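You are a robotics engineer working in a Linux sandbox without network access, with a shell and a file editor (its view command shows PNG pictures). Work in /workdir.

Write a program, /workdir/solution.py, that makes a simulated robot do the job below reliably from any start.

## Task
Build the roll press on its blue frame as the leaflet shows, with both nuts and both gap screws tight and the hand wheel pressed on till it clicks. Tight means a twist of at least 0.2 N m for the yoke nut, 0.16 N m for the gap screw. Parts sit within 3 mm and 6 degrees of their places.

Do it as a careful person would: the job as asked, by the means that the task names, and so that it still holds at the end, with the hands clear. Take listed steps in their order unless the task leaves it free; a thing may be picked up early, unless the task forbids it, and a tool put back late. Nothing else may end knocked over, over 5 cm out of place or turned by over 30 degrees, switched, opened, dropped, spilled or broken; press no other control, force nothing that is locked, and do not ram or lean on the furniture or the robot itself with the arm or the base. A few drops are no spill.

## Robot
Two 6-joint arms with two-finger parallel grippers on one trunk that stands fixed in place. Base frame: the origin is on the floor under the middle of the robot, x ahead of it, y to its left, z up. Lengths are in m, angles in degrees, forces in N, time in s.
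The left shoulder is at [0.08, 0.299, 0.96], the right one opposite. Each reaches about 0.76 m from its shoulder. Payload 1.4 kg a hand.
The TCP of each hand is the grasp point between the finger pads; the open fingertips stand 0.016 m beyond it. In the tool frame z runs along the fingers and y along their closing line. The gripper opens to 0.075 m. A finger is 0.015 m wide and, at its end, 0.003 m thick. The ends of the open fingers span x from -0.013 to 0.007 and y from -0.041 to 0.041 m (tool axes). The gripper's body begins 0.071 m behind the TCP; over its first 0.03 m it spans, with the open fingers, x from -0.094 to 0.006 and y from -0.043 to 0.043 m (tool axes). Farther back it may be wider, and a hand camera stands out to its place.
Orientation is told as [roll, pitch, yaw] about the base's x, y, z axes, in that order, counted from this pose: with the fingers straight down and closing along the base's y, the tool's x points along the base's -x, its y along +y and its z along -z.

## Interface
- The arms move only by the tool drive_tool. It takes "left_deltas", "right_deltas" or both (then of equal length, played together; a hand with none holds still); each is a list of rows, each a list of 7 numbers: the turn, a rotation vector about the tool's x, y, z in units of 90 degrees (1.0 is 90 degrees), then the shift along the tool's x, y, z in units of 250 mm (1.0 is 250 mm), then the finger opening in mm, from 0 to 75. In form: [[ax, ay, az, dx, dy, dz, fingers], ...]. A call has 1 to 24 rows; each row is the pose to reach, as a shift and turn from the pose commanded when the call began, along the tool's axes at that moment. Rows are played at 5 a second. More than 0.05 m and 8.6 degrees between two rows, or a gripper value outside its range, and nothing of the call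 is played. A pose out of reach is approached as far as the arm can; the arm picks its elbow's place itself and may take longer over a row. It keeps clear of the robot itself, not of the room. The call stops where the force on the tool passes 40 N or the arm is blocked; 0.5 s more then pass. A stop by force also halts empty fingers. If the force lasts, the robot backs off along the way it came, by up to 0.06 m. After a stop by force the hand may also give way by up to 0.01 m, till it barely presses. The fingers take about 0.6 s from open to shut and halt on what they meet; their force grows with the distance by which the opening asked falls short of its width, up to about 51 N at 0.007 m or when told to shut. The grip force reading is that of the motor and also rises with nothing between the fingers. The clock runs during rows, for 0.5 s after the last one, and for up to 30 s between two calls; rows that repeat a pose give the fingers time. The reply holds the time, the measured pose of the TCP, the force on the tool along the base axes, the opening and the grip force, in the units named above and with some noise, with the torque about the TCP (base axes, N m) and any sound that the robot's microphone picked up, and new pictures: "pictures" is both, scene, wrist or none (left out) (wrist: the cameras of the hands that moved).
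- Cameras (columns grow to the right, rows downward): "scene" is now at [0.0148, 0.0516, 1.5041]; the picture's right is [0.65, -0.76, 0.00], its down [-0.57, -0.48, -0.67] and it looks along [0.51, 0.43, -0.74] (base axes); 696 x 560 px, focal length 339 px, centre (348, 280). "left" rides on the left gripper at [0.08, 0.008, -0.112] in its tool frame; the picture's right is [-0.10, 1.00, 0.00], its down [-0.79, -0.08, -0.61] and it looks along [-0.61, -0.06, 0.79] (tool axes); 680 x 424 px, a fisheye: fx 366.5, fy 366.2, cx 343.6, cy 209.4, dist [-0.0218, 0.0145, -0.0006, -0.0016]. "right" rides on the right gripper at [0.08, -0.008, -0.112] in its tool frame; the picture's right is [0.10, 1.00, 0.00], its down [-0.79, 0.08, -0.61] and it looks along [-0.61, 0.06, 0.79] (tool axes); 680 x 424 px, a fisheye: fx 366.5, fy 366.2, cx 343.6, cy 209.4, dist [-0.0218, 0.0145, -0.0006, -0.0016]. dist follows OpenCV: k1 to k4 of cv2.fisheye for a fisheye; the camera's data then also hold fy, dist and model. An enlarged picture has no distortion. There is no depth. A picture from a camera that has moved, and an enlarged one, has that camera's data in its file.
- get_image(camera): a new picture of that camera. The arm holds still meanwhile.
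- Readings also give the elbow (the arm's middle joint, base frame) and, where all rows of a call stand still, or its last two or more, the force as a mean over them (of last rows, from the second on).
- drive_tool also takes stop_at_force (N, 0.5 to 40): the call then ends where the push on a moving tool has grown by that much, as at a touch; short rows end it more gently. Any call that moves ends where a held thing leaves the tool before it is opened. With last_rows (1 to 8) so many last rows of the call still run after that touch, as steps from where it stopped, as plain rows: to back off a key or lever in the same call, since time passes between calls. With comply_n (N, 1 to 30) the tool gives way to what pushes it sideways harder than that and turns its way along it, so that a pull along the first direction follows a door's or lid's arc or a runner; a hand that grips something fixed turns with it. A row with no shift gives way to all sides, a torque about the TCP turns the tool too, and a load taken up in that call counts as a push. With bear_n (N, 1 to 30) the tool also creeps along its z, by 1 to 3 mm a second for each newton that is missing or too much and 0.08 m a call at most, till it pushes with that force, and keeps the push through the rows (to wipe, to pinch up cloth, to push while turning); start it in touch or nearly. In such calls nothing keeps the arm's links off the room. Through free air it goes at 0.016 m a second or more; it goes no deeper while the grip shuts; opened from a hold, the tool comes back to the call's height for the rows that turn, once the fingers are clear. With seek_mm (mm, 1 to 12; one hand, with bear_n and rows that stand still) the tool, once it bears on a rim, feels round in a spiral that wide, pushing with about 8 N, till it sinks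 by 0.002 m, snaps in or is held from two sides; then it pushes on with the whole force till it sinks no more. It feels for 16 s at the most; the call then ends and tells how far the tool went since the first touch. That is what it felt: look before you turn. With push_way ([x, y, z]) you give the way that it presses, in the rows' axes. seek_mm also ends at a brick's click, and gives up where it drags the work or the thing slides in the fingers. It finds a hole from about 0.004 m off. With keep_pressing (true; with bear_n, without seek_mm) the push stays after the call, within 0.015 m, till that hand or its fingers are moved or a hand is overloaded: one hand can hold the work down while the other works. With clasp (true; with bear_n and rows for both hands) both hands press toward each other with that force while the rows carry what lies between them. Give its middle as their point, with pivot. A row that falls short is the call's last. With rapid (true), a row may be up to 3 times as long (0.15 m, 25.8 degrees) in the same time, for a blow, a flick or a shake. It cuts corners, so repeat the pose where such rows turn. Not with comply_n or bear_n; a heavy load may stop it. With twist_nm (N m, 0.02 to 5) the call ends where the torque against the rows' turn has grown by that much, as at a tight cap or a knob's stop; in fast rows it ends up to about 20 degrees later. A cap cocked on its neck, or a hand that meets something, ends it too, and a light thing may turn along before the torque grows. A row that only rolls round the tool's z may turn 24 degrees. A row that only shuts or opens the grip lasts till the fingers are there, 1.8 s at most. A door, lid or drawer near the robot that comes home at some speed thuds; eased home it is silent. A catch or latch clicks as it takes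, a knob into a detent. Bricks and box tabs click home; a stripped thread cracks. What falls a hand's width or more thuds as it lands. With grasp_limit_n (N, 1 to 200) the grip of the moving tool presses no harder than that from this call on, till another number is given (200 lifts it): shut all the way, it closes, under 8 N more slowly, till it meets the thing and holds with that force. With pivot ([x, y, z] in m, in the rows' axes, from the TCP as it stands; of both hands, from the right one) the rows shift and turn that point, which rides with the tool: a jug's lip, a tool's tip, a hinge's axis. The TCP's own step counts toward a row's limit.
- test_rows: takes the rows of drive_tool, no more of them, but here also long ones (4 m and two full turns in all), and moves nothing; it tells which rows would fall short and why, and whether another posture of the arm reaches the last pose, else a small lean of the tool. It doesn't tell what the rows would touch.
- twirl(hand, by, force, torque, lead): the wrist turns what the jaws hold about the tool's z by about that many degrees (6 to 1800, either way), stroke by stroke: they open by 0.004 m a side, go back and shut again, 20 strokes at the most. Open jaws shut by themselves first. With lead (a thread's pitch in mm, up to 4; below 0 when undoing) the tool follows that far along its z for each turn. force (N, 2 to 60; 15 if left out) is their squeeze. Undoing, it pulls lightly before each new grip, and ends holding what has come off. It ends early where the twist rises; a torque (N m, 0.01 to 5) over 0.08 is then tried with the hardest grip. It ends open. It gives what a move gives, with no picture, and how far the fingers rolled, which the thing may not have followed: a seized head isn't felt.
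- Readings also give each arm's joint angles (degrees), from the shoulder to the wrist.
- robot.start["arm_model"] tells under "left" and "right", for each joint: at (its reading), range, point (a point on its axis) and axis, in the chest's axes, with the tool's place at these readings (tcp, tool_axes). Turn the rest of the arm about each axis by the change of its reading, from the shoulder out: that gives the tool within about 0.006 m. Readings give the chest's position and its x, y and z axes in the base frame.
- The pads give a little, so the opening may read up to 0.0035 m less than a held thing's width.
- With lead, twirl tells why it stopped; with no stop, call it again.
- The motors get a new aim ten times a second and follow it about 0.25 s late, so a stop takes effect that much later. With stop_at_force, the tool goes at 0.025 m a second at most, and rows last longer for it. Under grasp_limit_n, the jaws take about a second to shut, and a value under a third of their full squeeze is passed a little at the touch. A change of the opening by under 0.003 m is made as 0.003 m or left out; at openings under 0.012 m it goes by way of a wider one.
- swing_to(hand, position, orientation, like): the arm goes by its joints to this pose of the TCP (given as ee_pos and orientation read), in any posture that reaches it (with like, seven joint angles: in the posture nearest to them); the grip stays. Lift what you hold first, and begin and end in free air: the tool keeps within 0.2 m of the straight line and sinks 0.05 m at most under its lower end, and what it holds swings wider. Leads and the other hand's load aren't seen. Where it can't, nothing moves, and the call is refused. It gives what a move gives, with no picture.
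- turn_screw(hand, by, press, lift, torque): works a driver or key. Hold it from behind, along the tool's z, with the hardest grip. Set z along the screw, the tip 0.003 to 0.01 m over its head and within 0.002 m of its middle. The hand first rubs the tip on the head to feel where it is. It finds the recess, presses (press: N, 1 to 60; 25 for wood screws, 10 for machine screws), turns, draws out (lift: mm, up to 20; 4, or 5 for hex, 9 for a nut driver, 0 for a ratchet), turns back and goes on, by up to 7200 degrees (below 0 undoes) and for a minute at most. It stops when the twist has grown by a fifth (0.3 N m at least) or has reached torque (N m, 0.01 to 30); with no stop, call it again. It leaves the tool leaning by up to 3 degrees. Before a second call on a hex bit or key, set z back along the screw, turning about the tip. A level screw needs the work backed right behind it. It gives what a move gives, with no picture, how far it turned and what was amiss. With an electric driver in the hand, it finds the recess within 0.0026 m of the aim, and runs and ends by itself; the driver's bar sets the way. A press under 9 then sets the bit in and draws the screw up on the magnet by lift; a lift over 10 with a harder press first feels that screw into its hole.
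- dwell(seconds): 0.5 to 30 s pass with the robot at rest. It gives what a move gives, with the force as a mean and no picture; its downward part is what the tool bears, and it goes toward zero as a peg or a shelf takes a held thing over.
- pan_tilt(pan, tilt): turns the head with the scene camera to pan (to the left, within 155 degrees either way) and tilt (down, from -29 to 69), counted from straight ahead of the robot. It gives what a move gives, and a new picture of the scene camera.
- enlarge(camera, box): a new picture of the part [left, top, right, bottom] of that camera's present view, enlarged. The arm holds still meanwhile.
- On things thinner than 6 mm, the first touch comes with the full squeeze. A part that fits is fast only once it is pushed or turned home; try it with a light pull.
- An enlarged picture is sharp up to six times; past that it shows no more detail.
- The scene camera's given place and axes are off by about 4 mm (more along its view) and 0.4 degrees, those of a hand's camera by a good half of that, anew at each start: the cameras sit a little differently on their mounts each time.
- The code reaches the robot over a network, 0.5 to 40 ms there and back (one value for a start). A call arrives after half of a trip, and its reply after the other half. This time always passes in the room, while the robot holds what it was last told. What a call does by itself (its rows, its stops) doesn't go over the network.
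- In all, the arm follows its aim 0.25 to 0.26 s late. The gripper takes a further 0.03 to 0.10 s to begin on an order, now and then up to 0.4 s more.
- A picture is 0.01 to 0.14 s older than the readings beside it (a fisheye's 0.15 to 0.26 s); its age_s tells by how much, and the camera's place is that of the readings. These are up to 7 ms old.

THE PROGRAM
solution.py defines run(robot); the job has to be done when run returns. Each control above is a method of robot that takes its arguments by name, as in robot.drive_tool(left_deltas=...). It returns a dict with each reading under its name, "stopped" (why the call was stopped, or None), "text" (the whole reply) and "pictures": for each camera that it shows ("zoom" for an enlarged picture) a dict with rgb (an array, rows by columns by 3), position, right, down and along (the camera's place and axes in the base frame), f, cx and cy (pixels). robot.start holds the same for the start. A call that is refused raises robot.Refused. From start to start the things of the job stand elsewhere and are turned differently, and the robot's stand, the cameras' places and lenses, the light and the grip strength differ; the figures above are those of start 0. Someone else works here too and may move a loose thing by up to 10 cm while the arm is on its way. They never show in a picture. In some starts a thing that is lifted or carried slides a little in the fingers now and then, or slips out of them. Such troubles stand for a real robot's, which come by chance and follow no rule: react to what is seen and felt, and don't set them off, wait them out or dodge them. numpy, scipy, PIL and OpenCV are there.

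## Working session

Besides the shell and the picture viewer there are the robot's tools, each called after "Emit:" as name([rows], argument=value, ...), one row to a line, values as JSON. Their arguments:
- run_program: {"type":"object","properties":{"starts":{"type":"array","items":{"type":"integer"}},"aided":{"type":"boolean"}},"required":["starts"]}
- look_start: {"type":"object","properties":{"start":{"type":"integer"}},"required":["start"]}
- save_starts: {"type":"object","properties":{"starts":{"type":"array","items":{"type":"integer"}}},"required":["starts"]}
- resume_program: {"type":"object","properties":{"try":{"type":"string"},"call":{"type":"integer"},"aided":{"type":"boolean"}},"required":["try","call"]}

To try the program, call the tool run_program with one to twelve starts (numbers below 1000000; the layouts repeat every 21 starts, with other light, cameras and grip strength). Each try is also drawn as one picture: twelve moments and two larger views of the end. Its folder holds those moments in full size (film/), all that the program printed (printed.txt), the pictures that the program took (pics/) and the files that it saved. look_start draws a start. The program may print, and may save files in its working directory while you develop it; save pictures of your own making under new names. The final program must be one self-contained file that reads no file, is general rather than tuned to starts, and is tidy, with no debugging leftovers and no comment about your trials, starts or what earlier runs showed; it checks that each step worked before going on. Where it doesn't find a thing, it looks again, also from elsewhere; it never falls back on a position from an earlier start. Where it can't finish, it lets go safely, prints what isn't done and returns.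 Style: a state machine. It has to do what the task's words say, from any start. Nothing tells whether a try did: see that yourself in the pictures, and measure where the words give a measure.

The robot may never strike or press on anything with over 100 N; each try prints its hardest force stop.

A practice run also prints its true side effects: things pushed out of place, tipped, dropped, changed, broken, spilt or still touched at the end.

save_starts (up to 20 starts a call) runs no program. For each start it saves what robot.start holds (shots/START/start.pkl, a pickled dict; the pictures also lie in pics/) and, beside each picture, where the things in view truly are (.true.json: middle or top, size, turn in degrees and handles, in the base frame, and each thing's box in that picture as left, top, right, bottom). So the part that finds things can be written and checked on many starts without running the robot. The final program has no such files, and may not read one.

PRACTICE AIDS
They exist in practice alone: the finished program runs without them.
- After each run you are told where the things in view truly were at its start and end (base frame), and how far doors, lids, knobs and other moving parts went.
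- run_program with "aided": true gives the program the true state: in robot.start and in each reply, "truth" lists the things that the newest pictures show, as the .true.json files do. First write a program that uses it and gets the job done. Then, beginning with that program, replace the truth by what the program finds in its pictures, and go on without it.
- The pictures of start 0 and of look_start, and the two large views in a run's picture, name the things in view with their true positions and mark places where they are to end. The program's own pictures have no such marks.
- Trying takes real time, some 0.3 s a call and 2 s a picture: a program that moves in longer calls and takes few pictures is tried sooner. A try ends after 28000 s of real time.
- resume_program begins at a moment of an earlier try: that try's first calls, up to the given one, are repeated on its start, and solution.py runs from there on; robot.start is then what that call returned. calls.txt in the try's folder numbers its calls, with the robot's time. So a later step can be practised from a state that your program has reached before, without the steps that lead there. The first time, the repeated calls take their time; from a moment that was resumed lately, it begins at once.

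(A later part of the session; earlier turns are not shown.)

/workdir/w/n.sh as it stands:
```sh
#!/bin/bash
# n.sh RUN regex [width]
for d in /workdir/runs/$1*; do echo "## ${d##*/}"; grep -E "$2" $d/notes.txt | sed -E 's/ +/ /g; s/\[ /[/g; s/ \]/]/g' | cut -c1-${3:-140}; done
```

Emit:
run_program(starts=[201,202,203,204,205,206,207,208,209,210,211,218])

```text
start 201: the program ran to its end; ended at 1061 s after 615 calls; force stops 1, the hardest at 40 N; side effects: none; picture: runs/038_start201/film.png
truly, at the start (base frame, m): 
truly, at the end (base frame, m): lower roll middle [0.59, 0.015, 0.789], turned 180.0 degrees; long-ended upper roll middle [0.59, 0.004, 0.824], turned 0.0 degrees; press yoke middle [0.59, 0.011, 0.852], turned -90.0 degrees; half bearing middle [0.59, -0.056, 0.781], turned -90.0 degrees; double bearing middle [0.59, -0.056, 0.807], turned -90.0 degrees; half bearing middle [0.59, 0.076, 0.833], turned -90.0 degrees; feed table middle [0.638, -0.191, 0.758], turned -127.0 degrees; half bearing middle [0.59, 0.076, 0.781], turned -90.0 degrees; double bearing middle [0.59, 0.075, 0.807], turned -90.0 degrees; feed table middle [0.743, -0.317, 0.758], turned -66.0 degrees; yoke nut middle [0.453, 0.079, 0.751], turned 179.0 degrees; gap screw middle [0.565, -0.292, 0.77], turned -96.0 degrees; yoke nut middle [0.564, 0.076, 0.873], turned 97.0 degrees; gap screw middle [0.559, -0.352, 0.77], turned -96.0 degrees; hand wheel middle [0.458, -0.196, 0.776], turned 15.0 degrees
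Stopped: the yoke nut is not where it was seen. Not done: left yoke nut, right yoke nut, left gap screw, right gap screw, rear feed table, front feed table, hand wheel.

start 202: the program ran to its end; ended at 1506 s after 832 calls; force stops 5, the hardest at 63 N; side effects: cal table1 is still touched; cal screw0 is still touched; cal screw1 is still touched; picture: runs/038_start202/film.png
truly, at the start (base frame, m): lower roll middle [0.458, 0.263, 0.771], turned 3.0 degrees; long-ended upper roll middle [0.53, 0.256, 0.771], turned 3.0 degrees; press yoke middle [0.646, 0.283, 0.746], turned -96.0 degrees; half bearing middle [0.4, 0.126, 0.749], turned -77.0 degrees; double bearing middle [0.475, -0.041, 0.757], turned -52.0 degrees; half bearing middle [0.414, -0.157, 0.749], turned -120.0 degrees; feed table middle [0.735, -0.222, 0.758], turned -108.0 degrees; half bearing middle [0.39, 0.033, 0.749], turned -92.0 degrees; double bearing middle [0.414, -0.06, 0.757], turned -99.0 degrees; half bearing middle [0.449, -0.245, 0.749], turned -87.0 degrees; feed table middle [0.63, -0.258, 0.758], turned -99.0 degrees; yoke nut middle [0.518, -0.14, 0.749], turned -87.0 degrees; gap screw middle [0.59, -0.349, 0.77], turned -109.0 degrees; yoke nut middle [0.442, -0.355, 0.749], turned -78.0 degrees; gap screw middle [0.57, -0.406, 0.77], turned -109.0 degrees; hand wheel middle [0.53, -0.208, 0.776], turned 14.0 degrees
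truly, at the end (base frame, m): lower roll middle [0.59, 0.014, 0.789], turned 180.0 degrees; long-ended upper roll middle [0.59, 0.004, 0.824], turned 0.0 degrees; press yoke middle [0.589, 0.01, 0.852], turned -90.0 degrees; half bearing middle [0.59, 0.076, 0.781], turned -90.0 degrees; double bearing middle [0.59, -0.056, 0.807], turned -90.0 degrees; half bearing middle [0.59, 0.076, 0.833], turned -90.0 degrees; feed table middle [0.735, -0.222, 0.758], turned -108.0 degrees; half bearing middle [0.59, -0.056, 0.781], turned -90.0 degrees; double bearing middle [0.59, 0.076, 0.807], turned -90.0 degrees; half bearing middle [0.59, -0.056, 0.833], turned -90.0 degrees; feed table middle [0.633, 0.011, 0.821], turned -90.0 degrees; yoke nut middle [0.564, 0.076, 0.867], turned -58.0 degrees; gap screw middle [0.59, 0.076, 0.87], turned -78.0 degrees; yoke nut middle [0.616, -0.056, 0.867], turned -47.0 degrees; gap screw middle [0.589, -0.056, 0.87], turned -71.0 degrees; hand wheel middle [0.53, -0.208, 0.776], turned 14.0 degrees
Stopped: the arm is held up on its way. Not done: rear feed table, front feed table, hand wheel.

start 203: the program ran to its end; ended at 1731 s after 930 calls; force stops 0; side effects: none; picture: runs/038_start203/film.png
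truly, at the start (base frame, m): 
truly, at the end (base frame, m): lower roll middle [0.59, 0.015, 0.789], turned 0.0 degrees; long-ended upper roll middle [0.59, 0.005, 0.824], turned 0.0 degrees; press yoke middle [0.59, 0.009, 0.852], turned -90.0 degrees; half bearing middle [0.59, 0.076, 0.781], turned -90.0 degrees; double bearing middle [0.59, 0.076, 0.807], turned -90.0 degrees; half bearing middle [0.59, 0.076, 0.833], turned -90.0 degrees; feed table middle [0.636, 0.01, 0.794], turned -90.0 degrees; half bearing middle [0.59, -0.056, 0.781], turned -90.0 degrees; double bearing middle [0.59, -0.056, 0.807], turned -90.0 degrees; half bearing middle [0.59, -0.056, 0.833], turned -90.0 degrees; feed table middle [0.544, 0.01, 0.794], turned -90.0 degrees; yoke nut middle [0.564, 0.076, 0.867], turned -64.0 degrees; gap screw middle [0.59, -0.057, 0.87], turned -39.0 degrees; yoke nut middle [0.616, -0.056, 0.867], turned -67.0 degrees; gap screw middle [0.59, 0.075, 0.87], turned -11.0 degrees; hand wheel middle [0.59, -0.089, 0.824], turned 0.0 degrees
The roll press is built.

start 204: the program ran to its end; ended at 1748 s after 957 calls; force stops 0; side effects: none; picture: runs/038_start204/film.png
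truly, at the start (base frame, m): lower roll middle [0.412, 0.341, 0.771], turned -12.0 degrees; long-ended upper roll middle [0.48, 0.316, 0.771], turned -12.0 degrees; press yoke middle [0.638, 0.262, 0.746], turned -113.0 degrees; half bearing middle [0.5, 0.151, 0.749], turned -104.0 degrees; double bearing middle [0.523, -0.119, 0.757], turned -113.0 degrees; half bearing middle [0.404, -0.167, 0.749], turned -110.0 degrees; feed table middle [0.621, -0.158, 0.758], turned -123.0 degrees; half bearing middle [0.425, 0.019, 0.749], turned -124.0 degrees; double bearing middle [0.427, -0.041, 0.757], turned -93.0 degrees; half bearing middle [0.389, -0.273, 0.749], turned -101.0 degrees; feed table middle [0.618, -0.242, 0.758], turned -120.0 degrees; yoke nut middle [0.41, -0.222, 0.749], turned -96.0 degrees; gap screw middle [0.575, -0.321, 0.77], turned -85.0 degrees; yoke nut middle [0.496, -0.376, 0.749], turned -78.0 degrees; gap screw middle [0.58, -0.381, 0.77], turned -85.0 degrees; hand wheel middle [0.53, -0.21, 0.776], turned 10.0 degrees
truly, at the end (base frame, m): lower roll middle [0.59, 0.015, 0.789], turned 180.0 degrees; long-ended upper roll middle [0.59, 0.005, 0.824], turned 0.0 degrees; press yoke middle [0.59, 0.009, 0.852], turned -90.0 degrees; half bearing middle [0.59, 0.076, 0.781], turned -90.0 degrees; double bearing middle [0.59, -0.056, 0.807], turned -90.0 degrees; half bearing middle [0.59, 0.076, 0.833], turned -90.0 degrees; feed table middle [0.544, 0.01, 0.794], turned -89.0 degrees; half bearing middle [0.59, -0.056, 0.781], turned -90.0 degrees; double bearing middle [0.59, 0.076, 0.807], turned -90.0 degrees; half bearing middle [0.59, -0.056, 0.833], turned -90.0 degrees; feed table middle [0.636, 0.01, 0.794], turned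 -90.0 degrees; yoke nut middle [0.564, 0.076, 0.867], turned -38.0 degrees; gap screw middle [0.59, 0.075, 0.87], turned -90.0 degrees; yoke nut middle [0.616, -0.056, 0.867], turned -59.0 degrees; gap screw middle [0.589, -0.057, 0.87], turned -44.0 degrees; hand wheel middle [0.59, -0.089, 0.824], turned 0.0 degrees
The roll press is built.

start 205: the program ran to its end; ended at 1237 s after 853 calls; force stops 1, the hardest at 40 N; side effects: none; picture: runs/038_start205/film.png
truly, at the start (base frame, m): lower roll middle [0.411, 0.263, 0.771], turned -2.0 degrees; long-ended upper roll middle [0.483, 0.25, 0.771], turned -2.0 degrees; press yoke middle [0.636, 0.252, 0.746], turned -81.0 degrees; half bearing middle [0.447, 0.077, 0.749], turned -66.0 degrees; double bearing middle [0.396, -0.047, 0.757], turned -118.0 degrees; half bearing middle [0.413, -0.211, 0.749], turned -76.0 degrees; feed table middle [0.726, -0.231, 0.758], turned -93.0 degrees; half bearing middle [0.483, -0.076, 0.749], turned -85.0 degrees; double bearing middle [0.407, -0.12, 0.757], turned -74.0 degrees; half bearing middle [0.453, -0.328, 0.749], turned -83.0 degrees; feed table middle [0.574, -0.269, 0.758], turned -92.0 degrees; yoke nut middle [0.411, -0.282, 0.749], turned -61.0 degrees; gap screw middle [0.586, -0.355, 0.77], turned -99.0 degrees; yoke nut middle [0.507, -0.291, 0.749], turned -74.0 degrees; gap screw middle [0.576, -0.414, 0.77], turned -99.0 degrees; hand wheel middle [0.502, -0.174, 0.776], turned 20.0 degrees
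truly, at the end (base frame, m): lower roll middle [0.59, 0.015, 0.789], turned 180.0 degrees; long-ended upper roll middle [0.59, 0.004, 0.824], turned 0.0 degrees; press yoke middle [0.59, 0.009, 0.852], turned -90.0 degrees; half bearing middle [0.59, 0.076, 0.781], turned -90.0 degrees; double bearing middle [0.59, 0.076, 0.807], turned -90.0 degrees; half bearing middle [0.59, 0.076, 0.833], turned -90.0 degrees; feed table middle [0.726, -0.231, 0.758], turned -93.0 degrees; half bearing middle [0.59, -0.056, 0.781], turned -90.0 degrees; double bearing middle [0.59, -0.056, 0.807], turned -90.0 degrees; half bearing middle [0.59, -0.056, 0.833], turned -90.0 degrees; feed table middle [0.574, -0.269, 0.758], turned -92.0 degrees; yoke nut middle [0.422, -0.028, 0.752], turned -165.0 degrees; gap screw middle [0.586, -0.355, 0.77], turned -99.0 degrees; yoke nut middle [0.564, 0.076, 0.875], turned -55.0 degrees; gap screw middle [0.576, -0.414, 0.77], turned -99.0 degrees; hand wheel middle [0.502, -0.174, 0.776], turned 20.0 degrees
Stopped: the yoke nut is not where it was seen. Not done: left yoke nut, right yoke nut, left gap screw, right gap screw, rear feed table, front feed table, hand wheel.

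start 206: the program ran to its end; ended at 916 s after 513 calls; force stops 1, the hardest at 40 N; side effects: none; picture: runs/038_start206/film.png
truly, at the start (base frame, m): lower roll middle [0.429, 0.308, 0.771], turned 25.0 degrees; long-ended upper roll middle [0.499, 0.329, 0.771], turned 25.0 degrees; press yoke middle [0.665, 0.284, 0.746], turned -110.0 degrees; half bearing middle [0.51, 0.167, 0.749], turned -108.0 degrees; double bearing middle [0.499, -0.119, 0.757], turned -117.0 degrees; half bearing middle [0.425, -0.198, 0.749], turned -106.0 degrees; feed table middle [0.677, -0.176, 0.758], turned -109.0 degrees; half bearing middle [0.476, -0.049, 0.749], turned -59.0 degrees; double bearing middle [0.404, -0.11, 0.757], turned -69.0 degrees; half bearing middle [0.455, -0.259, 0.749], turned -67.0 degrees; feed table middle [0.645, -0.344, 0.758], turned -83.0 degrees; yoke nut middle [0.511, -0.268, 0.749], turned -108.0 degrees; gap screw middle [0.567, -0.302, 0.77], turned -91.0 degrees; yoke nut middle [0.465, -0.312, 0.749], turned -79.0 degrees; gap screw middle [0.567, -0.362, 0.77], turned -91.0 degrees; hand wheel middle [0.554, -0.181, 0.776], turned -4.0 degrees
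truly, at the end (base frame, m): lower roll middle [0.59, 0.015, 0.79], turned -180.0 degrees; long-ended upper roll middle [0.591, 0.004, 0.824], turned 0.0 degrees; press yoke middle [0.591, 0.009, 0.852], turned -90.0 degrees; half bearing middle [0.59, 0.076, 0.781], turned -90.0 degrees; double bearing middle [0.59, 0.076, 0.807], turned -90.0 degrees; half bearing middle [0.59, 0.076, 0.833], turned -90.0 degrees; feed table middle [0.677, -0.176, 0.758], turned -109.0 degrees; half bearing middle [0.59, -0.057, 0.781], turned -90.0 degrees; double bearing middle [0.59, -0.056, 0.807], turned -90.0 degrees; half bearing middle [0.59, -0.056, 0.833], turned -90.0 degrees; feed table middle [0.645, -0.344, 0.758], turned -83.0 degrees; yoke nut middle [0.427, -0.152, 0.749], turned -108.0 degrees; gap screw middle [0.567, -0.302, 0.77], turned -91.0 degrees; yoke nut middle [0.564, 0.076, 0.872], turned -156.0 degrees; gap screw middle [0.567, -0.362, 0.77], turned -91.0 degrees; hand wheel middle [0.554, -0.181, 0.776], turned -4.0 degrees
Stopped: the left yoke nut cannot be lined up. Not done: left yoke nut, right yoke nut, left gap screw, right gap screw, rear feed table, front feed table, hand wheel.

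start 207: the program ran to its end; ended at 2058 s after 1166 calls; force stops 0; side effects: none; picture: runs/038_start207/film.png
truly, at the start (base frame, m): 
truly, at the end (base frame, m): lower roll middle [0.59, 0.015, 0.79], turned 180.0 degrees; long-ended upper roll middle [0.59, 0.005, 0.824], turned 0.0 degrees; press yoke middle [0.59, 0.01, 0.852], turned -90.0 degrees; half bearing middle [0.59, -0.056, 0.781], turned -90.0 degrees; double bearing middle [0.59, -0.056, 0.807], turned -90.0 degrees; half bearing middle [0.59, 0.076, 0.833], turned -90.0 degrees; feed table middle [0.544, 0.01, 0.794], turned -91.0 degrees; half bearing middle [0.59, 0.076, 0.781], turned -90.0 degrees; double bearing middle [0.59, 0.076, 0.807], turned -90.0 degrees; half bearing middle [0.59, -0.056, 0.833], turned -90.0 degrees; feed table middle [0.636, 0.01, 0.794], turned -90.0 degrees; yoke nut middle [0.616, -0.056, 0.867], turned -43.0 degrees; gap screw middle [0.59, 0.076, 0.87], turned -28.0 degrees; yoke nut middle [0.564, 0.076, 0.867], turned -55.0 degrees; gap screw middle [0.589, -0.056, 0.87], turned -43.0 degrees; hand wheel middle [0.59, -0.089, 0.824], turned 0.0 degrees
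The roll press is built.

start 208: the program ran to its end; ended at 1548 s after 818 calls; force stops 0; side effects: none; picture: runs/038_start208/film.png
truly, at the start (base frame, m): lower roll middle [0.451, 0.333, 0.771], turned -21.0 degrees; long-ended upper roll middle [0.515, 0.298, 0.771], turned -20.0 degrees; press yoke middle [0.669, 0.261, 0.746], turned -67.0 degrees; half bearing middle [0.472, 0.07, 0.749], turned -80.0 degrees; double bearing middle [0.396, -0.079, 0.757], turned -81.0 degrees; half bearing middle [0.416, -0.195, 0.749], turned -103.0 degrees; feed table middle [0.696, -0.217, 0.758], turned -121.0 degrees; half bearing middle [0.412, -0.027, 0.749], turned -61.0 degrees; double bearing middle [0.462, -0.137, 0.757], turned -90.0 degrees; half bearing middle [0.409, -0.281, 0.749], turned -69.0 degrees; feed table middle [0.665, -0.352, 0.758], turned -62.0 degrees; yoke nut middle [0.522, -0.226, 0.749], turned -98.0 degrees; gap screw middle [0.559, -0.345, 0.77], turned -92.0 degrees; yoke nut middle [0.463, -0.376, 0.749], turned -66.0 degrees; gap screw middle [0.558, -0.405, 0.77], turned -92.0 degrees; hand wheel middle [0.589, -0.212, 0.776], turned -6.0 degrees
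truly, at the end (base frame, m): lower roll middle [0.59, 0.014, 0.789], turned -180.0 degrees; long-ended upper roll middle [0.59, 0.004, 0.824], turned 0.0 degrees; press yoke middle [0.59, 0.009, 0.852], turned -90.0 degrees; half bearing middle [0.59, 0.076, 0.781], turned -90.0 degrees; double bearing middle [0.59, 0.075, 0.807], turned -90.0 degrees; half bearing middle [0.59, 0.076, 0.833], turned -90.0 degrees; feed table middle [0.696, -0.217, 0.758], turned -121.0 degrees; half bearing middle [0.59, -0.056, 0.781], turned -90.0 degrees; double bearing middle [0.59, -0.056, 0.807], turned -90.0 degrees; half bearing middle [0.59, -0.056, 0.833], turned -90.0 degrees; feed table middle [0.665, -0.352, 0.758], turned -62.0 degrees; yoke nut middle [0.616, -0.056, 0.867], turned -127.0 degrees; gap screw middle [0.559, -0.345, 0.77], turned -92.0 degrees; yoke nut middle [0.564, 0.076, 0.867], turned -24.0 degrees; gap screw middle [0.558, -0.405, 0.77], turned -92.0 degrees; hand wheel middle [0.589, -0.212, 0.776], turned -6.0 degrees
Stopped: the hand is held up at the right yoke nut. Not done: right yoke nut, left gap screw, right gap screw, rear feed table, front feed table, hand wheel.

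start 209: the program ran to its end; ended at 1728 s after 913 calls; force stops 0; side effects: none; picture: runs/038_start209/film.png
truly, at the start (base frame, m): 
truly, at the end (base frame, m): lower roll middle [0.59, 0.015, 0.79], turned -180.0 degrees; long-ended upper roll middle [0.59, 0.005, 0.824], turned 0.0 degrees; press yoke middle [0.59, 0.009, 0.852], turned -90.0 degrees; half bearing middle [0.59, -0.056, 0.781], turned -90.0 degrees; double bearing middle [0.59, 0.076, 0.807], turned -90.0 degrees; half bearing middle [0.59, 0.076, 0.833], turned -90.0 degrees; feed table middle [0.636, 0.01, 0.794], turned 90.0 degrees; half bearing middle [0.59, 0.076, 0.781], turned -90.0 degrees; double bearing middle [0.59, -0.056, 0.807], turned -90.0 degrees; half bearing middle [0.59, -0.056, 0.833], turned -90.0 degrees; feed table middle [0.544, 0.01, 0.794], turned -90.0 degrees; yoke nut middle [0.564, 0.076, 0.867], turned -21.0 degrees; gap screw middle [0.59, -0.057, 0.87], turned -47.0 degrees; yoke nut middle [0.616, -0.056, 0.867], turned -21.0 degrees; gap screw middle [0.59, 0.075, 0.87], turned -30.0 degrees; hand wheel middle [0.59, -0.089, 0.824], turned 0.0 degrees
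The roll press is built.

start 210: the program ran to its end; ended at 1273 s after 628 calls; force stops 0; side effects: none; picture: runs/038_start210/film.png
truly, at the start (base frame, m): lower roll middle [0.137, 0.494, 0.771], turned 55.0 degrees; long-ended upper roll middle [0.187, 0.547, 0.771], turned 55.0 degrees; press yoke middle [0.266, 0.694, 0.746], turned -42.0 degrees; half bearing middle [0.208, 0.377, 0.749], turned -49.0 degrees; double bearing middle [0.351, 0.301, 0.757], turned -22.0 degrees; half bearing middle [0.447, 0.133, 0.749], turned -56.0 degrees; feed table middle [0.583, 0.36, 0.758], turned -46.0 degrees; half bearing middle [0.3, 0.329, 0.749], turned -24.0 degrees; double bearing middle [0.402, 0.234, 0.757], turned -37.0 degrees; half bearing middle [0.542, 0.102, 0.749], turned -40.0 degrees; feed table middle [0.695, 0.322, 0.758], turned -21.0 degrees; yoke nut middle [0.647, 0.243, 0.749], turned -61.0 degrees; gap screw middle [0.667, 0.175, 0.77], turned -52.0 degrees; yoke nut middle [0.518, 0.046, 0.749], turned -41.0 degrees; gap screw middle [0.704, 0.128, 0.77], turned -52.0 degrees; hand wheel middle [0.522, 0.236, 0.776], turned 79.0 degrees
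truly, at the end (base frame, m): lower roll middle [0.407, 0.428, 0.79], turned 45.0 degrees; long-ended upper roll middle [0.414, 0.42, 0.824], turned -135.0 degrees; press yoke middle [0.409, 0.424, 0.852], turned -45.0 degrees; half bearing middle [0.457, 0.378, 0.781], turned 135.0 degrees; double bearing middle [0.457, 0.377, 0.807], turned -45.0 degrees; half bearing middle [0.363, 0.471, 0.833], turned -45.0 degrees; feed table middle [0.583, 0.36, 0.758], turned -46.0 degrees; half bearing middle [0.363, 0.471, 0.781], turned -45.0 degrees; double bearing middle [0.363, 0.47, 0.807], turned -45.0 degrees; feed table middle [0.695, 0.322, 0.758], turned -21.0 degrees; yoke nut middle [0.475, 0.396, 0.867], turned -5.0 degrees; gap screw middle [0.363, 0.471, 0.87], turned 18.0 degrees; yoke nut middle [0.345, 0.453, 0.867], turned 51.0 degrees; gap screw middle [0.704, 0.128, 0.77], turned -52.0 degrees; hand wheel middle [0.522, 0.236, 0.776], turned 79.0 degrees; roll holder middle [0.161, 0.522, 0.756], turned -35.0 degrees
Stopped: the hand is held up at the left gap screw. Not done: left gap screw, right gap screw, rear feed table, front feed table, hand wheel.

start 211: the program ran to its end; ended at 1643 s after 1162 calls; force stops 0; side effects: none; picture: runs/038_start211/film.png
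truly, at the start (base frame, m): lower roll middle [0.434, 0.224, 0.771], turned 15.0 degrees; long-ended upper roll middle [0.506, 0.233, 0.771], turned 15.0 degrees; press yoke middle [0.638, 0.264, 0.746], turned -101.0 degrees; half bearing middle [0.472, 0.091, 0.749], turned -104.0 degrees; double bearing middle [0.465, -0.071, 0.757], turned -78.0 degrees; half bearing middle [0.394, -0.081, 0.749], turned -93.0 degrees; feed table middle [0.732, -0.252, 0.758], turned -81.0 degrees; half bearing middle [0.475, 0.01, 0.749], turned -109.0 degrees; double bearing middle [0.397, -0.028, 0.757], turned -98.0 degrees; half bearing middle [0.456, -0.202, 0.749], turned -96.0 degrees; feed table middle [0.663, -0.248, 0.758], turned -111.0 degrees; yoke nut middle [0.391, -0.188, 0.749], turned -104.0 degrees; gap screw middle [0.565, -0.272, 0.77], turned -87.0 degrees; yoke nut middle [0.427, -0.329, 0.749], turned -60.0 degrees; gap screw middle [0.568, -0.332, 0.77], turned -87.0 degrees; hand wheel middle [0.54, -0.173, 0.776], turned -1.0 degrees
truly, at the end (base frame, m): lower roll middle [0.59, 0.015, 0.789], turned 180.0 degrees; long-ended upper roll middle [0.59, 0.005, 0.824], turned 180.0 degrees; press yoke middle [0.59, 0.01, 0.852], turned -90.0 degrees; half bearing middle [0.59, 0.076, 0.781], turned -90.0 degrees; double bearing middle [0.59, -0.057, 0.807], turned -90.0 degrees; half bearing middle [0.59, 0.076, 0.833], turned -90.0 degrees; feed table middle [0.732, -0.252, 0.758], turned -81.0 degrees; half bearing middle [0.59, -0.057, 0.781], turned -90.0 degrees; double bearing middle [0.59, 0.076, 0.807], turned -90.0 degrees; half bearing middle [0.59, -0.056, 0.833], turned -90.0 degrees; feed table middle [0.663, -0.248, 0.758],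 turned -111.0 degrees; yoke nut middle [0.564, 0.076, 0.873], turned 174.0 degrees; gap screw middle [0.565, -0.272, 0.77], turned -87.0 degrees; yoke nut middle [0.418, -0.223, 0.749], turned -63.0 degrees; gap screw middle [0.568, -0.332, 0.77], turned -87.0 degrees; hand wheel middle [0.54, -0.173, 0.776], turned -1.0 degrees
Stopped: the left yoke nut cannot be lined up. Not done: left yoke nut, right yoke nut, left gap screw, right gap screw, rear feed table, front feed table, hand wheel.

start 218: the program ran to its end; ended at 672 s after 204 calls; force stops 0; side effects: none; picture: runs/038_start218/film.png
truly, at the start (base frame, m): lower roll middle [0.073, 0.504, 0.771], turned 45.0 degrees; long-ended upper roll middle [0.131, 0.548, 0.771], turned 45.0 degrees; press yoke middle [0.353, 0.639, 0.746], turned -70.0 degrees; half bearing middle [0.244, 0.532, 0.749], turned -52.0 degrees; double bearing middle [0.331, 0.299, 0.757], turned -65.0 degrees; half bearing middle [0.453, 0.282, 0.749], turned -69.0 degrees; feed table middle [0.678, 0.323, 0.758], turned -15.0 degrees; half bearing middle [0.244, 0.423, 0.749], turned -81.0 degrees; double bearing middle [0.374, 0.206, 0.757], turned -21.0 degrees; half bearing middle [0.487, 0.072, 0.749], turned -75.0 degrees; feed table middle [0.703, 0.226, 0.758], turned -21.0 degrees; yoke nut middle [0.542, 0.22, 0.749], turned -49.0 degrees; gap screw middle [0.65, 0.151, 0.77], turned -29.0 degrees; yoke nut middle [0.606, 0.228, 0.749], turned -21.0 degrees; gap screw middle [0.702, 0.122, 0.77], turned -29.0 degrees; hand wheel middle [0.553, 0.357, 0.776], turned 58.0 degrees
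truly, at the end (base frame, m): long-ended upper roll middle [0.131, 0.548, 0.771], turned 45.0 degrees; press yoke middle [0.353, 0.639, 0.746], turned -70.0 degrees; double bearing middle [0.331, 0.299, 0.757], turned -65.0 degrees; half bearing middle [0.453, 0.282, 0.749], turned -69.0 degrees; feed table middle [0.678, 0.323, 0.758], turned -15.0 degrees; half bearing middle [0.457, 0.378, 0.781], turned -45.0 degrees; double bearing middle [0.374, 0.206, 0.757], turned -21.0 degrees; half bearing middle [0.487, 0.072, 0.749], turned -75.0 degrees; feed table middle [0.703, 0.226, 0.758], turned -21.0 degrees; yoke nut middle [0.542, 0.22, 0.749], turned -49.0 degrees; gap screw middle [0.65, 0.151, 0.77], turned -29.0 degrees; yoke nut middle [0.606, 0.228, 0.749], turned -21.0 degrees; gap screw middle [0.702, 0.122, 0.77], turned -29.0 degrees; hand wheel middle [0.553, 0.357, 0.776], turned 58.0 degrees; roll holder middle [0.102, 0.527, 0.756], turned -45.0 degrees
Stopped: no lower roll is to be seen. Not done: lower roll, left double bearing, right double bearing, upper roll, left upper half bearing, right upper half bearing, yoke, left yoke nut, right yoke nut, left gap screw, right gap screw, rear feed table, front feed table, hand wheel.
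```

```bash
cd /workdir
w/n.sh 038 'TROUBLE|STOPPED' 130 | awk '{k=$0; sub(/^\[[0-9]+ [0-9]+s\] /,"",k); if(k==p){c++}else{if(c>0)print "   x"c+1; c=0; print}; p=k}' | sed 's/drive_tool stopped in row//; s/; the commanded pose.*//' | head -120
```

```text
## 038_start201
[305 551s] STOPPED  17 (left hand): the held thing left the tool
[305 551s] TROUBLE the hand is held up at the left yoke nut
[313 575s] TROUBLE the left yoke nut is not on its thread
[356 661s] TROUBLE the fingers do not get round the yoke nut
[425 772s] TROUBLE the left yoke nut cannot be lined up
   x2
[497 876s] STOPPED  6 (left hand): the force on the tool passed its limit at 40 N (the readings are from 
[571 961s] TROUBLE the left yoke nut cannot be lined up
[586 982s] TROUBLE the yoke nut is not where it was seen
   x2
## 038_start202
[63 120s] TROUBLE the half bearing is not where it was seen
[772 1408s] TROUBLE the rear feed table cannot be lined up
[774 1412s] STOPPED  9 (right hand): the arm was blocked (hand on something outside)
[776 1414s] STOPPED  7 (right hand): the force on the tool passed its limit at 63 N (the readings are fro
[778 1417s] STOPPED  6 (right hand): the force on the tool passed its limit at 58 N (the readings are fro
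[778 1417s] TROUBLE the arm is held up on its way
[780 1421s] STOPPED  6 (right hand): the force on the tool passed its limit at 48 N (the readings are fro
[782 1424s] STOPPED  6 (right hand): the force on the tool passed its limit at 53 N (the readings are fro
[784 1427s] STOPPED  7 (right hand): the force on the tool passed its limit at 50 N (the readings are fro
[784 1427s] TROUBLE the arm is held up on its way
[786 1430s] STOPPED  10 (right hand): the arm was blocked (hand on something outside)
   x2
[790 1437s] STOPPED  8 (right hand): the arm was blocked (hand on something outside)
[790 1437s] TROUBLE the arm is held up on its way
[792 1440s] STOPPED  8 (right hand): the arm was blocked (hand on something outside)
   x3
[796 1447s] TROUBLE the arm is held up on its way
[798 1450s] STOPPED  8 (right hand): the arm was blocked (hand on something outside)
   x2
[802 1456s] STOPPED  9 (right hand): the arm was blocked (hand on something outside)
[802 1456s] TROUBLE the arm is held up on its way
[804 1460s] STOPPED  8 (right hand): the arm was blocked (hand on something outside)
   x3
[808 1466s] TROUBLE the arm is held up on its way
[810 1470s] STOPPED  8 (right hand): the arm was blocked (hand on something outside)
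   x3
[814 1476s] TROUBLE the arm is held up on its way
[816 1479s] STOPPED  8 (right hand): the arm was blocked (hand on something outside)
   x3
[820 1486s] TROUBLE the arm is held up on its way
[822 1489s] STOPPED  8 (right hand): the arm was blocked (hand on something outside)
   x3
[826 1495s] TROUBLE the arm is held up on its way
[828 1499s] STOPPED  10 (right hand): the arm was blocked (hand on something outside)
   x2
[832 1506s] STOPPED  8 (right hand): the arm was blocked (hand on something outside)
[832 1506s] TROUBLE the arm is held up on its way
## 038_start203
[39 81s] TROUBLE the half bearing is not where it was seen
[489 914s] STOPPED  21 (right hand): the held thing left the tool
[489 914s] TROUBLE the hand is held up at the right yoke nut
[498 938s] STOPPED  21 (right hand): the held thing left the tool
[498 938s] TROUBLE the hand is held up at the right yoke nut
[507 966s] STOPPED  21 (right hand): the held thing left the tool
[507 966s] TROUBLE the hand is held up at the right yoke nut
[801 1531s] TROUBLE the feed table is not where it was seen
[821 1559s] STOPPED  8 (right hand): the held thing left the tool
[821 1559s] TROUBLE a part slipped out of the fingers
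[923 1715s] STOPPED  5 (right hand): the arm was blocked
[924 1718s] STOPPED  8 (right hand): the arm was blocked
## 038_start204
[413 723s] TROUBLE the yoke nut is not where it was seen
[488 920s] STOPPED  23 (right hand): the held thing left the tool
[488 920s] TROUBLE the hand is held up at the right yoke nut
[498 952s] STOPPED  23 (right hand): the held thing left the tool
[498 952s] TROUBLE the hand is held up at the right yoke nut
[804 1527s] TROUBLE the hand camera does not find the frame
   x2
[950 1732s] STOPPED  6 (right hand): the arm was blocked
[951 1735s] STOPPED  8 (right hand): the arm was blocked
## 038_start205
[129 220s] STOPPED  8 (left hand): the held thing left the tool
[129 220s] TROUBLE a part slipped out of the fingers
[478 716s] TROUBLE the left yoke nut is not on its thread
[550 838s] TROUBLE the left yoke nut cannot be lined up
   x2
[614 928s] STOPPED  4 (left hand): the force on the tool passed its limit at 40 N (the readings are from 
[693 1022s] TROUBLE the left yoke nut cannot be lined up
[708 1042s] TROUBLE the yoke nut is not where it was seen
[765 1116s] TROUBLE the left yoke nut cannot be lined up
   x2
[850 1228s] TROUBLE the yoke nut is not where it was seen
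## 038_start206
[244 408s] TROUBLE the half bearing is not where it was seen
[381 653s] STOPPED  17 (left hand): the held thing left the tool
[381 653s] TROUBLE the hand is held up at the left yoke nut
[388 670s] STOPPED  23 (left hand): the held thing left the tool
[388 670s] TROUBLE the hand is held up at the left yoke nut
[394 682s] STOPPED  23 (left hand): the held thing left the tool
[394 682s] TROUBLE the hand is held up at the left yoke nut
[401 693s] STOPPED  3 (left hand): the force on the tool passed its limit at 40 N (the readings are from 
[401 693s] TROUBLE the hand is held up at the left yoke nut
[410 715s] STOPPED  17 (left hand): the held thing left the tool
[410 715s] TROUBLE the hand is held up at the left yoke nut
[418 735s] STOPPED  17 (left hand): the held thing left the tool
[418 735s] TROUBLE the hand is held up at the left yoke nut
[426 756s] TROUBLE the left yoke nut is not on its thread
[427 758s] STOPPED  4 (left hand): the held thing left the tool
[501 892s] TROUBLE the left yoke nut cannot be lined up
## 038_start207
[370 582s] TROUBLE the half bearing is not where it was seen
   x3
[942 1732s] TROUBLE the rear feed table cannot be lined up
[945 1742s] STOPPED  12 (right hand): the held thing left the tool
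[945 1742s] TROUBLE a part slipped out of the fingers
[1012 1837s] TROUBLE the hand camera does not find the frame
[1061 1916s] STOPPED  6 (right hand): the held thing left the tool
[1061 1916s] TROUBLE a part slipped out of the fingers
[1159 2042s] STOPPED  5 (right hand): the arm was blocked
[1160 2044s] STOPPED  8 (right hand): the arm was blocked
## 038_start208
[209 306s] TROUBLE the lower roll cannot be lined up
[218 324s] TROUBLE the lower roll is not where it was seen
[408 639s] STOPPED  5 (left hand): the held thing left the tool
[408 639s] TROUBLE a part slipped out of the fingers
[423 670s] TROUBLE the half bearing is not where it was seen
[551 872s] STOPPED  8 (right hand): the held thing left the tool
[551 872s] TROUBLE a part slipped out of the fingers
```

```bash
cd /workdir; grep -n "def stroke" -B2 -A42 w/j_job_old.py | cut -c1-190 | head -90; awk -F'[][ ]' '$2>=292 && $2<=316' runs/038_start201/notes.txt | grep -v "drift\|locate" | sed -E 's/ +/ /g' | cut -c1-130
```

```text
[294 510s] == reach_knob left yoke nut
[294 510s] winding left [ 0.87 0. -0.5 ] -87.5 42.5
[300 528s] knob 0.74 [-0.09 0.39 7.04 -0.13 -0.03 -0. ]
[301 531s] == wind left yoke nut
[302 536s] stroke [-8.74 -1.77 -1.78] [0. 0. 0.] [-1.39 -4.3 0.3 ] 0.02 22.0
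[303 542s] stroke [-8.26 0.35 -0.8 ] [-4.37 0. -0.89] [-2.09 -4.9 -1.6 ] 0.04 22.2
[304 547s] stroke [3.54 0.13 9.98] [-8. 0. -1.29] [-2.1 -3.1 -0.8] 0.06 22.4
[305 551s] STOPPED drive_tool stopped in row 17 (left hand): the held thing left the tool; the commanded pose is now the measured 
[305 551s] TROUBLE the hand is held up at the left yoke nut
[305 551s] == recover left yoke nut
[305 551s] == reach_knob left yoke nut
[305 551s] winding left [ 0.87 0. -0.5 ] -87.5 42.5
[309 557s] knob 0.77 [ 0.18 -0.08 5.85 -0.02 -0.04 -0. ]
[310 560s] == wind left yoke nut
[311 565s] stroke [-7.19 -2.32 -0.7 ] [0. 0. 0.] [-1.59 -3.7 -0.5 ] 0.03 22.1
[312 570s] stroke [-7.06 -0.3 -1.29] [-3.6 0. -0.35] [-1.79 -4.1 -1.9 ] 0.02 22.3
[313 575s] TROUBLE the left yoke nut is not on its thread
[313 575s] == recover left yoke nut
[313 575s] == survey left yoke nut
```

```bash
cd /workdir; awk -F'[][ ]' '$2>=368 && $2<=430' runs/038_start206/notes.txt | grep -v "drift\|locate\|==" | sed -E 's/ +/ /g; s/drive_tool stopped in row//; s/; the commanded pose.*//' | cut -c1-110; w/n.sh 032_start12 'stroke|STOPPED' 120 | head -14
```

```text
[374 620s] knob 0.66 [-2.79 0.23 6.03 -0.05 -0.07 -0. ]
[376 627s] stroke [-3.49 9.86 22.68] [0. 0. 0.] [-6.3 -4.19 -3.5 ] 0.12 22.4
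[377 633s] stroke [-1.82 12.89 17.84] [-1.74 0. 8. ] [-3.1 -1.9 -2.7] 0.11 22.4
[378 638s] stroke [-1.06 11.95 20.85] [-2.65 0. 8. ] [-6.2 -3.19 -5.3 ] 0.11 22.7
[379 643s] stroke [-0.7 12.06 21.66] [-3.19 0. 8. ] [-4.9 -2.49 -1.8 ] 0.09 22.4
[380 648s] stroke [ 4.4 10.58 23.55] [-3.54 0. 8. ] [-4.3 -3.1 -0.1] 0.14 22.7
[381 653s] STOPPED  17 (left hand): the held thing left the tool
[381 653s] TROUBLE the hand is held up at the left yoke nut
[381 653s] winding left [ 0.87 0. -0.5 ] -90.0 40.0
[386 661s] knob 0.79 [-0.05 0.06 5.34 -0.07 -0. -0. ]
[388 670s] STOPPED  23 (left hand): the held thing left the tool
[388 670s] TROUBLE the hand is held up at the left yoke nut
[388 670s] winding left [ 0.87 0. -0.5 ] -90.0 40.0
[392 673s] knob 0.76 [-0.14 0.53 5.48 -0.05 -0.01 -0. ]
[394 682s] STOPPED  23 (left hand): the held thing left the tool
[394 682s] TROUBLE the hand is held up at the left yoke nut
[394 682s] winding left [ 0.87 0. -0.5 ] -90.0 40.0
[398 685s] knob 0.76 [-0.51 0.81 5.4 -0.01 -0. 0. ]
[400 692s] stroke [-0.21 7.56 21.31] [0. 0. 0.] [-4.7 -4.19 -3.2 ] 0.11 22.7
[401 693s] STOPPED  3 (left hand): the force on the tool passed its limit at 40 N (the readings are from after
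[401 693s] TROUBLE the hand is held up at the left yoke nut
[402 694s] winding left [ 0.87 0. -0.5 ] -90.0 40.0
[406 697s] knob 0.65 [ 0.27 0.3 5.2 -0.1 -0.03 -0. ]
[408 705s] stroke [ 0.13 7.52 18.38] [0. 0. 0.] [-3.9 -3. -2.9] 0.09 22.4
[409 710s] stroke [ 7.21 6.48 16.3 ] [0.06 0. 8. ] [ 1.4 0.7 -2.8] -0.03 22.4
[410 715s] STOPPED  17 (left hand): the held thing left the tool
[410 715s] TROUBLE the hand is held up at the left yoke nut
[410 715s] winding left [ 0.87 0. -0.5 ] -90.0 40.0
[415 723s] knob 0.79 [-0.12 -0.16 3.8 0.05 -0.01 -0. ]
[417 731s] stroke [-0.68 3.49 9.12] [0. 0. 0.] [-0.9 -2.3 -0.2] 0.04 22.4
[418 735s] STOPPED  17 (left hand): the held thing left the tool
[418 735s] TROUBLE the hand is held up at the left yoke nut
[418 735s] winding left [ 0.87 0. -0.5 ] -90.0 40.0
[423 743s] knob 0.71 [-0.08 0.18 4.84 -0.02 0.02 0. ]
[425 751s] stroke [-2.33 7.32 23.46] [0. 0. 0.] [-5.31 -5.19 -2.8 ] 0.14 22.4
[426 756s] TROUBLE the left yoke nut is not on its thread
[427 758s] STOPPED  4 (left hand): the held thing left the tool
## 032_start12
[691 1217s] stroke [-4.56 -1.41 -0.29] [0. 0. 0.] [-2. -0.51 -0.6] 0.04 29.3
[692 1222s] stroke [-2.2 0.23 0.8] [-2.28 0. -0.15] [-1.8 -1.31 0.5] 0.08 29.6
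[693 1226s] stroke [-0.73 0.94 -0.24] [-3.38 0. 0.25] [-2.9 -0.21 0.2] 0.1 29.3
[694 1230s] stroke [-0.76 -0.43 -0.08] [-3.75 0. 0.13] [-2.1 -0.51 -0.6] 0.04 29.6
[695 1234s] stroke [-0.8 -0.63 -0.36] [-4.12 0. 0.09] [-2.6 -1.01 -0.] 0.09 29.6
[696 1238s] stroke [-1.25 -0.1 0.1] [-4.52 0. -0.09] [-1.9 -1.31 0.3] 0.08 29.3
[700 1243s] stroke [-0.66 -1.13 0.21] [-5.15 0. -0.04] [-2. -1.41 -0.4] 0.07 29.6
[701 1247s] stroke [1.29 -0.63 0.24] [-5.48 0. 0.06] [-2.1 -0.31 0.6] 0.05 29.6
[702 1251s] stroke [-0.31 -1.01 -0.28] [-4.83 0. 0.18] [-2.1 -0.81 -0.6] 0.03 29.6
[703 1255s] stroke [0.24 -1.12 0.33] [-4.99 0. 0.04] [-1.7 -0.6 0.2] 0.07 29.6
[704 1259s] stroke [1. -0.31 0.09] [-4.87 0. 0.21] [-1.4 -0.6 0.3] 0.06 29.3
[705 1263s] stroke [-0.5 -1.36 0.11] [-4.37 0. 0.25] [-2.1 -0.81 -1.2] 0.07 29.6
[709 1269s] stroke [-0.18 -3.36 -0.39] [-4.62 0. 0.3] [-1.8 -1.61 -1.4] 0.1 29.6
```

```bash
cd /workdir; ls src_v1; grep -n "stroke" -l src_v1/* w/j_job_old.py; grep -n "def wind" -A48 w/j_job_old.py | cut -c1-190;  grep -n "class Winding" -A40 src_v1/h_plan.py | cut -c1-170; w/n.sh 032 'winding' 120 | head -14;  w/n.sh 038 'winding' 120 | awk '{$1="";$2=""; print}' | uniq | head -60
```

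```text
a_geom.py
b_shape.py
c_models.py
d_vision.py
e_arm.py
f_arm.py
g_find.py
h_plan.py
j_job.py
src_v1/h_plan.py
src_v1/j_job.py
w/j_job_old.py
349:    def wind(self):
350-        """Quick strokes with a light grip, which slides once the part is down."""
351-        w = self.winding
352-        arm = w.arm
353-        for _ in range(6):
354-            back, forth = (arm.leading(w.arc(*ends, self.height, 15 * DEG))[2] for ends in ((w.low, w.high), (w.high, w.low)))
355-            rest = arm.resting(arm.angles())
356-            aims = [rest, *back, back[-1], arm.resting(arm.solve(w.tool(w.high, self.height))[0]), *forth]
357-            openings = [w.grip.width + 10 * MM] * (len(back) + 2) + [w.grip.width - 4.5 * MM] * (len(forth) + 1)
358-            arm.send(aims, openings=openings, rapid=True)
359-            self.height = max(0.0, self.height - PITCH * (w.high - w.low) / (2 * np.pi))
360-            T = w.seat.at(self.height) @ pose(R=rot(w.low * EZ))
361-            miss = apply(inv(T), apply(T @ w.grip.T @ inv(arm.tool()), (T @ w.grip.T)[:3, 3])) - w.grip.T[:3, 3]
362-            note("stroke", miss / MM, w.bias / MM, arm.force, round(self.twist(), 2), arm.width / MM)  # DEV
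363-            w.bias = np.clip(w.bias + 0.5 * miss * (1, 0, 1), -8 * MM, 8 * MM)
364-            if self.twist() > 0.15 and self.height < 2 * MM:
365-                break
366-        twist = self.twist()
367-        arm.send([arm.resting(arm.angles())] * 3, openings=[w.grip.width + 10 * MM] * 3)
368-        self.sight_knob()
369-        return self.tighten if twist > 0.15 and self.height < 1.5 * MM else self.wind
370-
371-    def tighten(self):
372-        """Small steps with the hardest grip, until the twist is well past the one asked for."""
373-        w = self.winding
374-        arm, seat = w.arm, w.seat
375-        w.bias = np.zeros(3)
376-        bearing = (w.low + w.high) / 2 + 20 * DEG
377-        arm.follow(w.arc(w.low, bearing, self.height, 8 * DEG)[1:])
378-        self.sight_knob()
379-        T = w.tool(bearing, self.height)
380-        arm.settle(T, T[:3, 3], tolerance(1.5 * MM, 1 * MM, 2 * DEG, EZ), 4)
381-        arm.grip(0)
382-        route = np.array([arm.solve(turned(arm.tool(), seat.T[:3, 3], -turn * DEG * EZ))[0] for turn in range(0, 42, 2)])
383-        twists = [0.0]
384-        for aim in arm.leading(route)[2]:
385-            arm.send([aim] * 2)
386-            twists.append(self.twist())
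387-            if min(twists[-2:]) > TIGHT[seat.kind] + 0.17:
388-                break
389-        note("twists", np.array(twists))  # DEV
390-        arm.send([arm.resting(arm.angles())] * 2)
391-        arm.grip(w.grip.width + 10 * MM)
392-        self.sight_knob()
393-        snap(self, arm, seat.T[:3, 3] + 0.02 * EZ, r=0.05)  # DEV
394-        arm.go(shifted(arm.tool(), 25 * MM * EZ))
395-        self.bench.press.append((SHAPES[seat.kind], seat.T))
396-        self.seats.remove(seat)
397-        return self.choose
200:class Winding:
201-    """How an arm turns a threaded part: with this grip, in strokes from the bearing `high` to `low`."""
202-
203-    def __init__(self, arm, seat, grip, low, high):
204-        self.arm, self.seat, self.grip, self.low, self.high = arm, seat, grip, low, high
205-        self.bias = np.zeros(3)  # by how much the hand must aim off to take the part in the middle
206-
207-    def tool(self, bearing, rise):
208-        return self.seat.at(rise) @ pose(R=rot(bearing * EZ)) @ pose(self.bias) @ self.grip.T
209-
210-    def arc(self, first, last, rise, stride):
211-        """The joint angles from one bearing to another, with a gentle start and end."""
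212-        pace = np.r_[0, 0.5, np.ones(max(1, int(abs(last - first) / stride))), 0.5]
213-        return np.array([self.arm.solve(self.tool(first + (last - first) * s, rise))[0] for s in np.cumsum(pace) / pace.sum()])
214-
215-
216-def best_winding(arms, seat, solids):
217-    """The arm and grip with the longest stroke; of equal ones, the most upright."""
218-    choices = [Winding(arm, seat, grip, *sweep(arm, seat, grip, solids)) for grip in grips(seat.kind)[4::2] for arm in arms]
219-    best = max(choices, key=lambda w: min(w.high - w.low, 130 * DEG) - 10 * DEG * w.grip.cost)
220-    spare = max(0, best.high - best.low - 130 * DEG) / 2
221-    return Winding(best.arm, seat, best.grip, best.low + spare, best.high - spare)
222-
223-
224-class Bench:
225-    """What stands where: the press as far as it is built, the loose parts, their stands, the leaflet, the robot's chest."""
226-
227-    def __init__(self, base):
228-        self.base = base
229-        self.press, self.parts, self.stands = [(FRAME, np.eye(4))], [], []
230-
231-    def add(self, part):
232-        self.parts.append(part)
233-        place = footing(part.T)
234-        if part.kind in STANDS and all(norm((place - T)[:3, 3]) > 15 * MM for _, T in self.stands):
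235-            self.stands.append((STANDS[part.kind], place))
236-
237-    def visible(self, without=None):
238-        return self.press + self.stands + [(p.shape, p.T) for p in self.parts if p is not without]
239-
240-    def solids(self, without=None):
## 032_start12
[791 1406s] winding right [0.77 0. -0.64] -25.0 50.0
 
  winding left [0.87 0. -0.5] -87.5 42.5
 
  winding left [0.87 0. -0.5] -87.5 42.5
  winding right [0.94 0. -0.34] -40.0 85.0
  winding left [0.94 0. -0.34] -65.0 40.0
  winding right [0.77 0. -0.64] -30.0 50.0
 
  winding left [0.77 0. -0.64] -90.0 40.0
  winding right [0.94 0. -0.34] -35.0 80.0
  winding left [0.94 0. -0.34] -65.0 40.0
  winding right [0.77 0. -0.64] -25.0 50.0
 
  winding left [0.77 0. -0.64] -90.0 40.0
  winding right [0.94 0. -0.34] -35.0 85.0
  winding left [0.94 0. -0.34] -65.0 40.0
  winding right [0.77 0. -0.64] -30.0 50.0
 
  winding left [0.64 0. -0.77] -90.0 40.0
 
  winding left [0.87 0. -0.5] -90.0 40.0
 
  winding left [0.77 0. -0.64] -90.0 40.0
  winding right [0.94 0. -0.34] -35.0 85.0
  winding left [0.87 0. -0.5] -65.0 40.0
  winding right [0.77 0. -0.64] -30.0 50.0
 
  winding left [0.77 0. -0.64] -90.0 40.0
  winding right [0.94 0. -0.34] -40.0 85.0
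 
  winding left [0.77 0. -0.64] -90.0 40.0
  winding right [0.94 0. -0.34] -35.0 85.0
  winding left [0.87 0. -0.5] -65.0 40.0
  winding right [0.87 0. -0.5] -35.0 45.0
 
  winding left [0. 0. -1.] -80.0 50.0
  winding left [0. 0. -1.] -95.0 35.0
  winding left [0. 0. -1.] -80.0 50.0
 
  winding left [0.87 0. -0.5] -90.0 40.0
 
```

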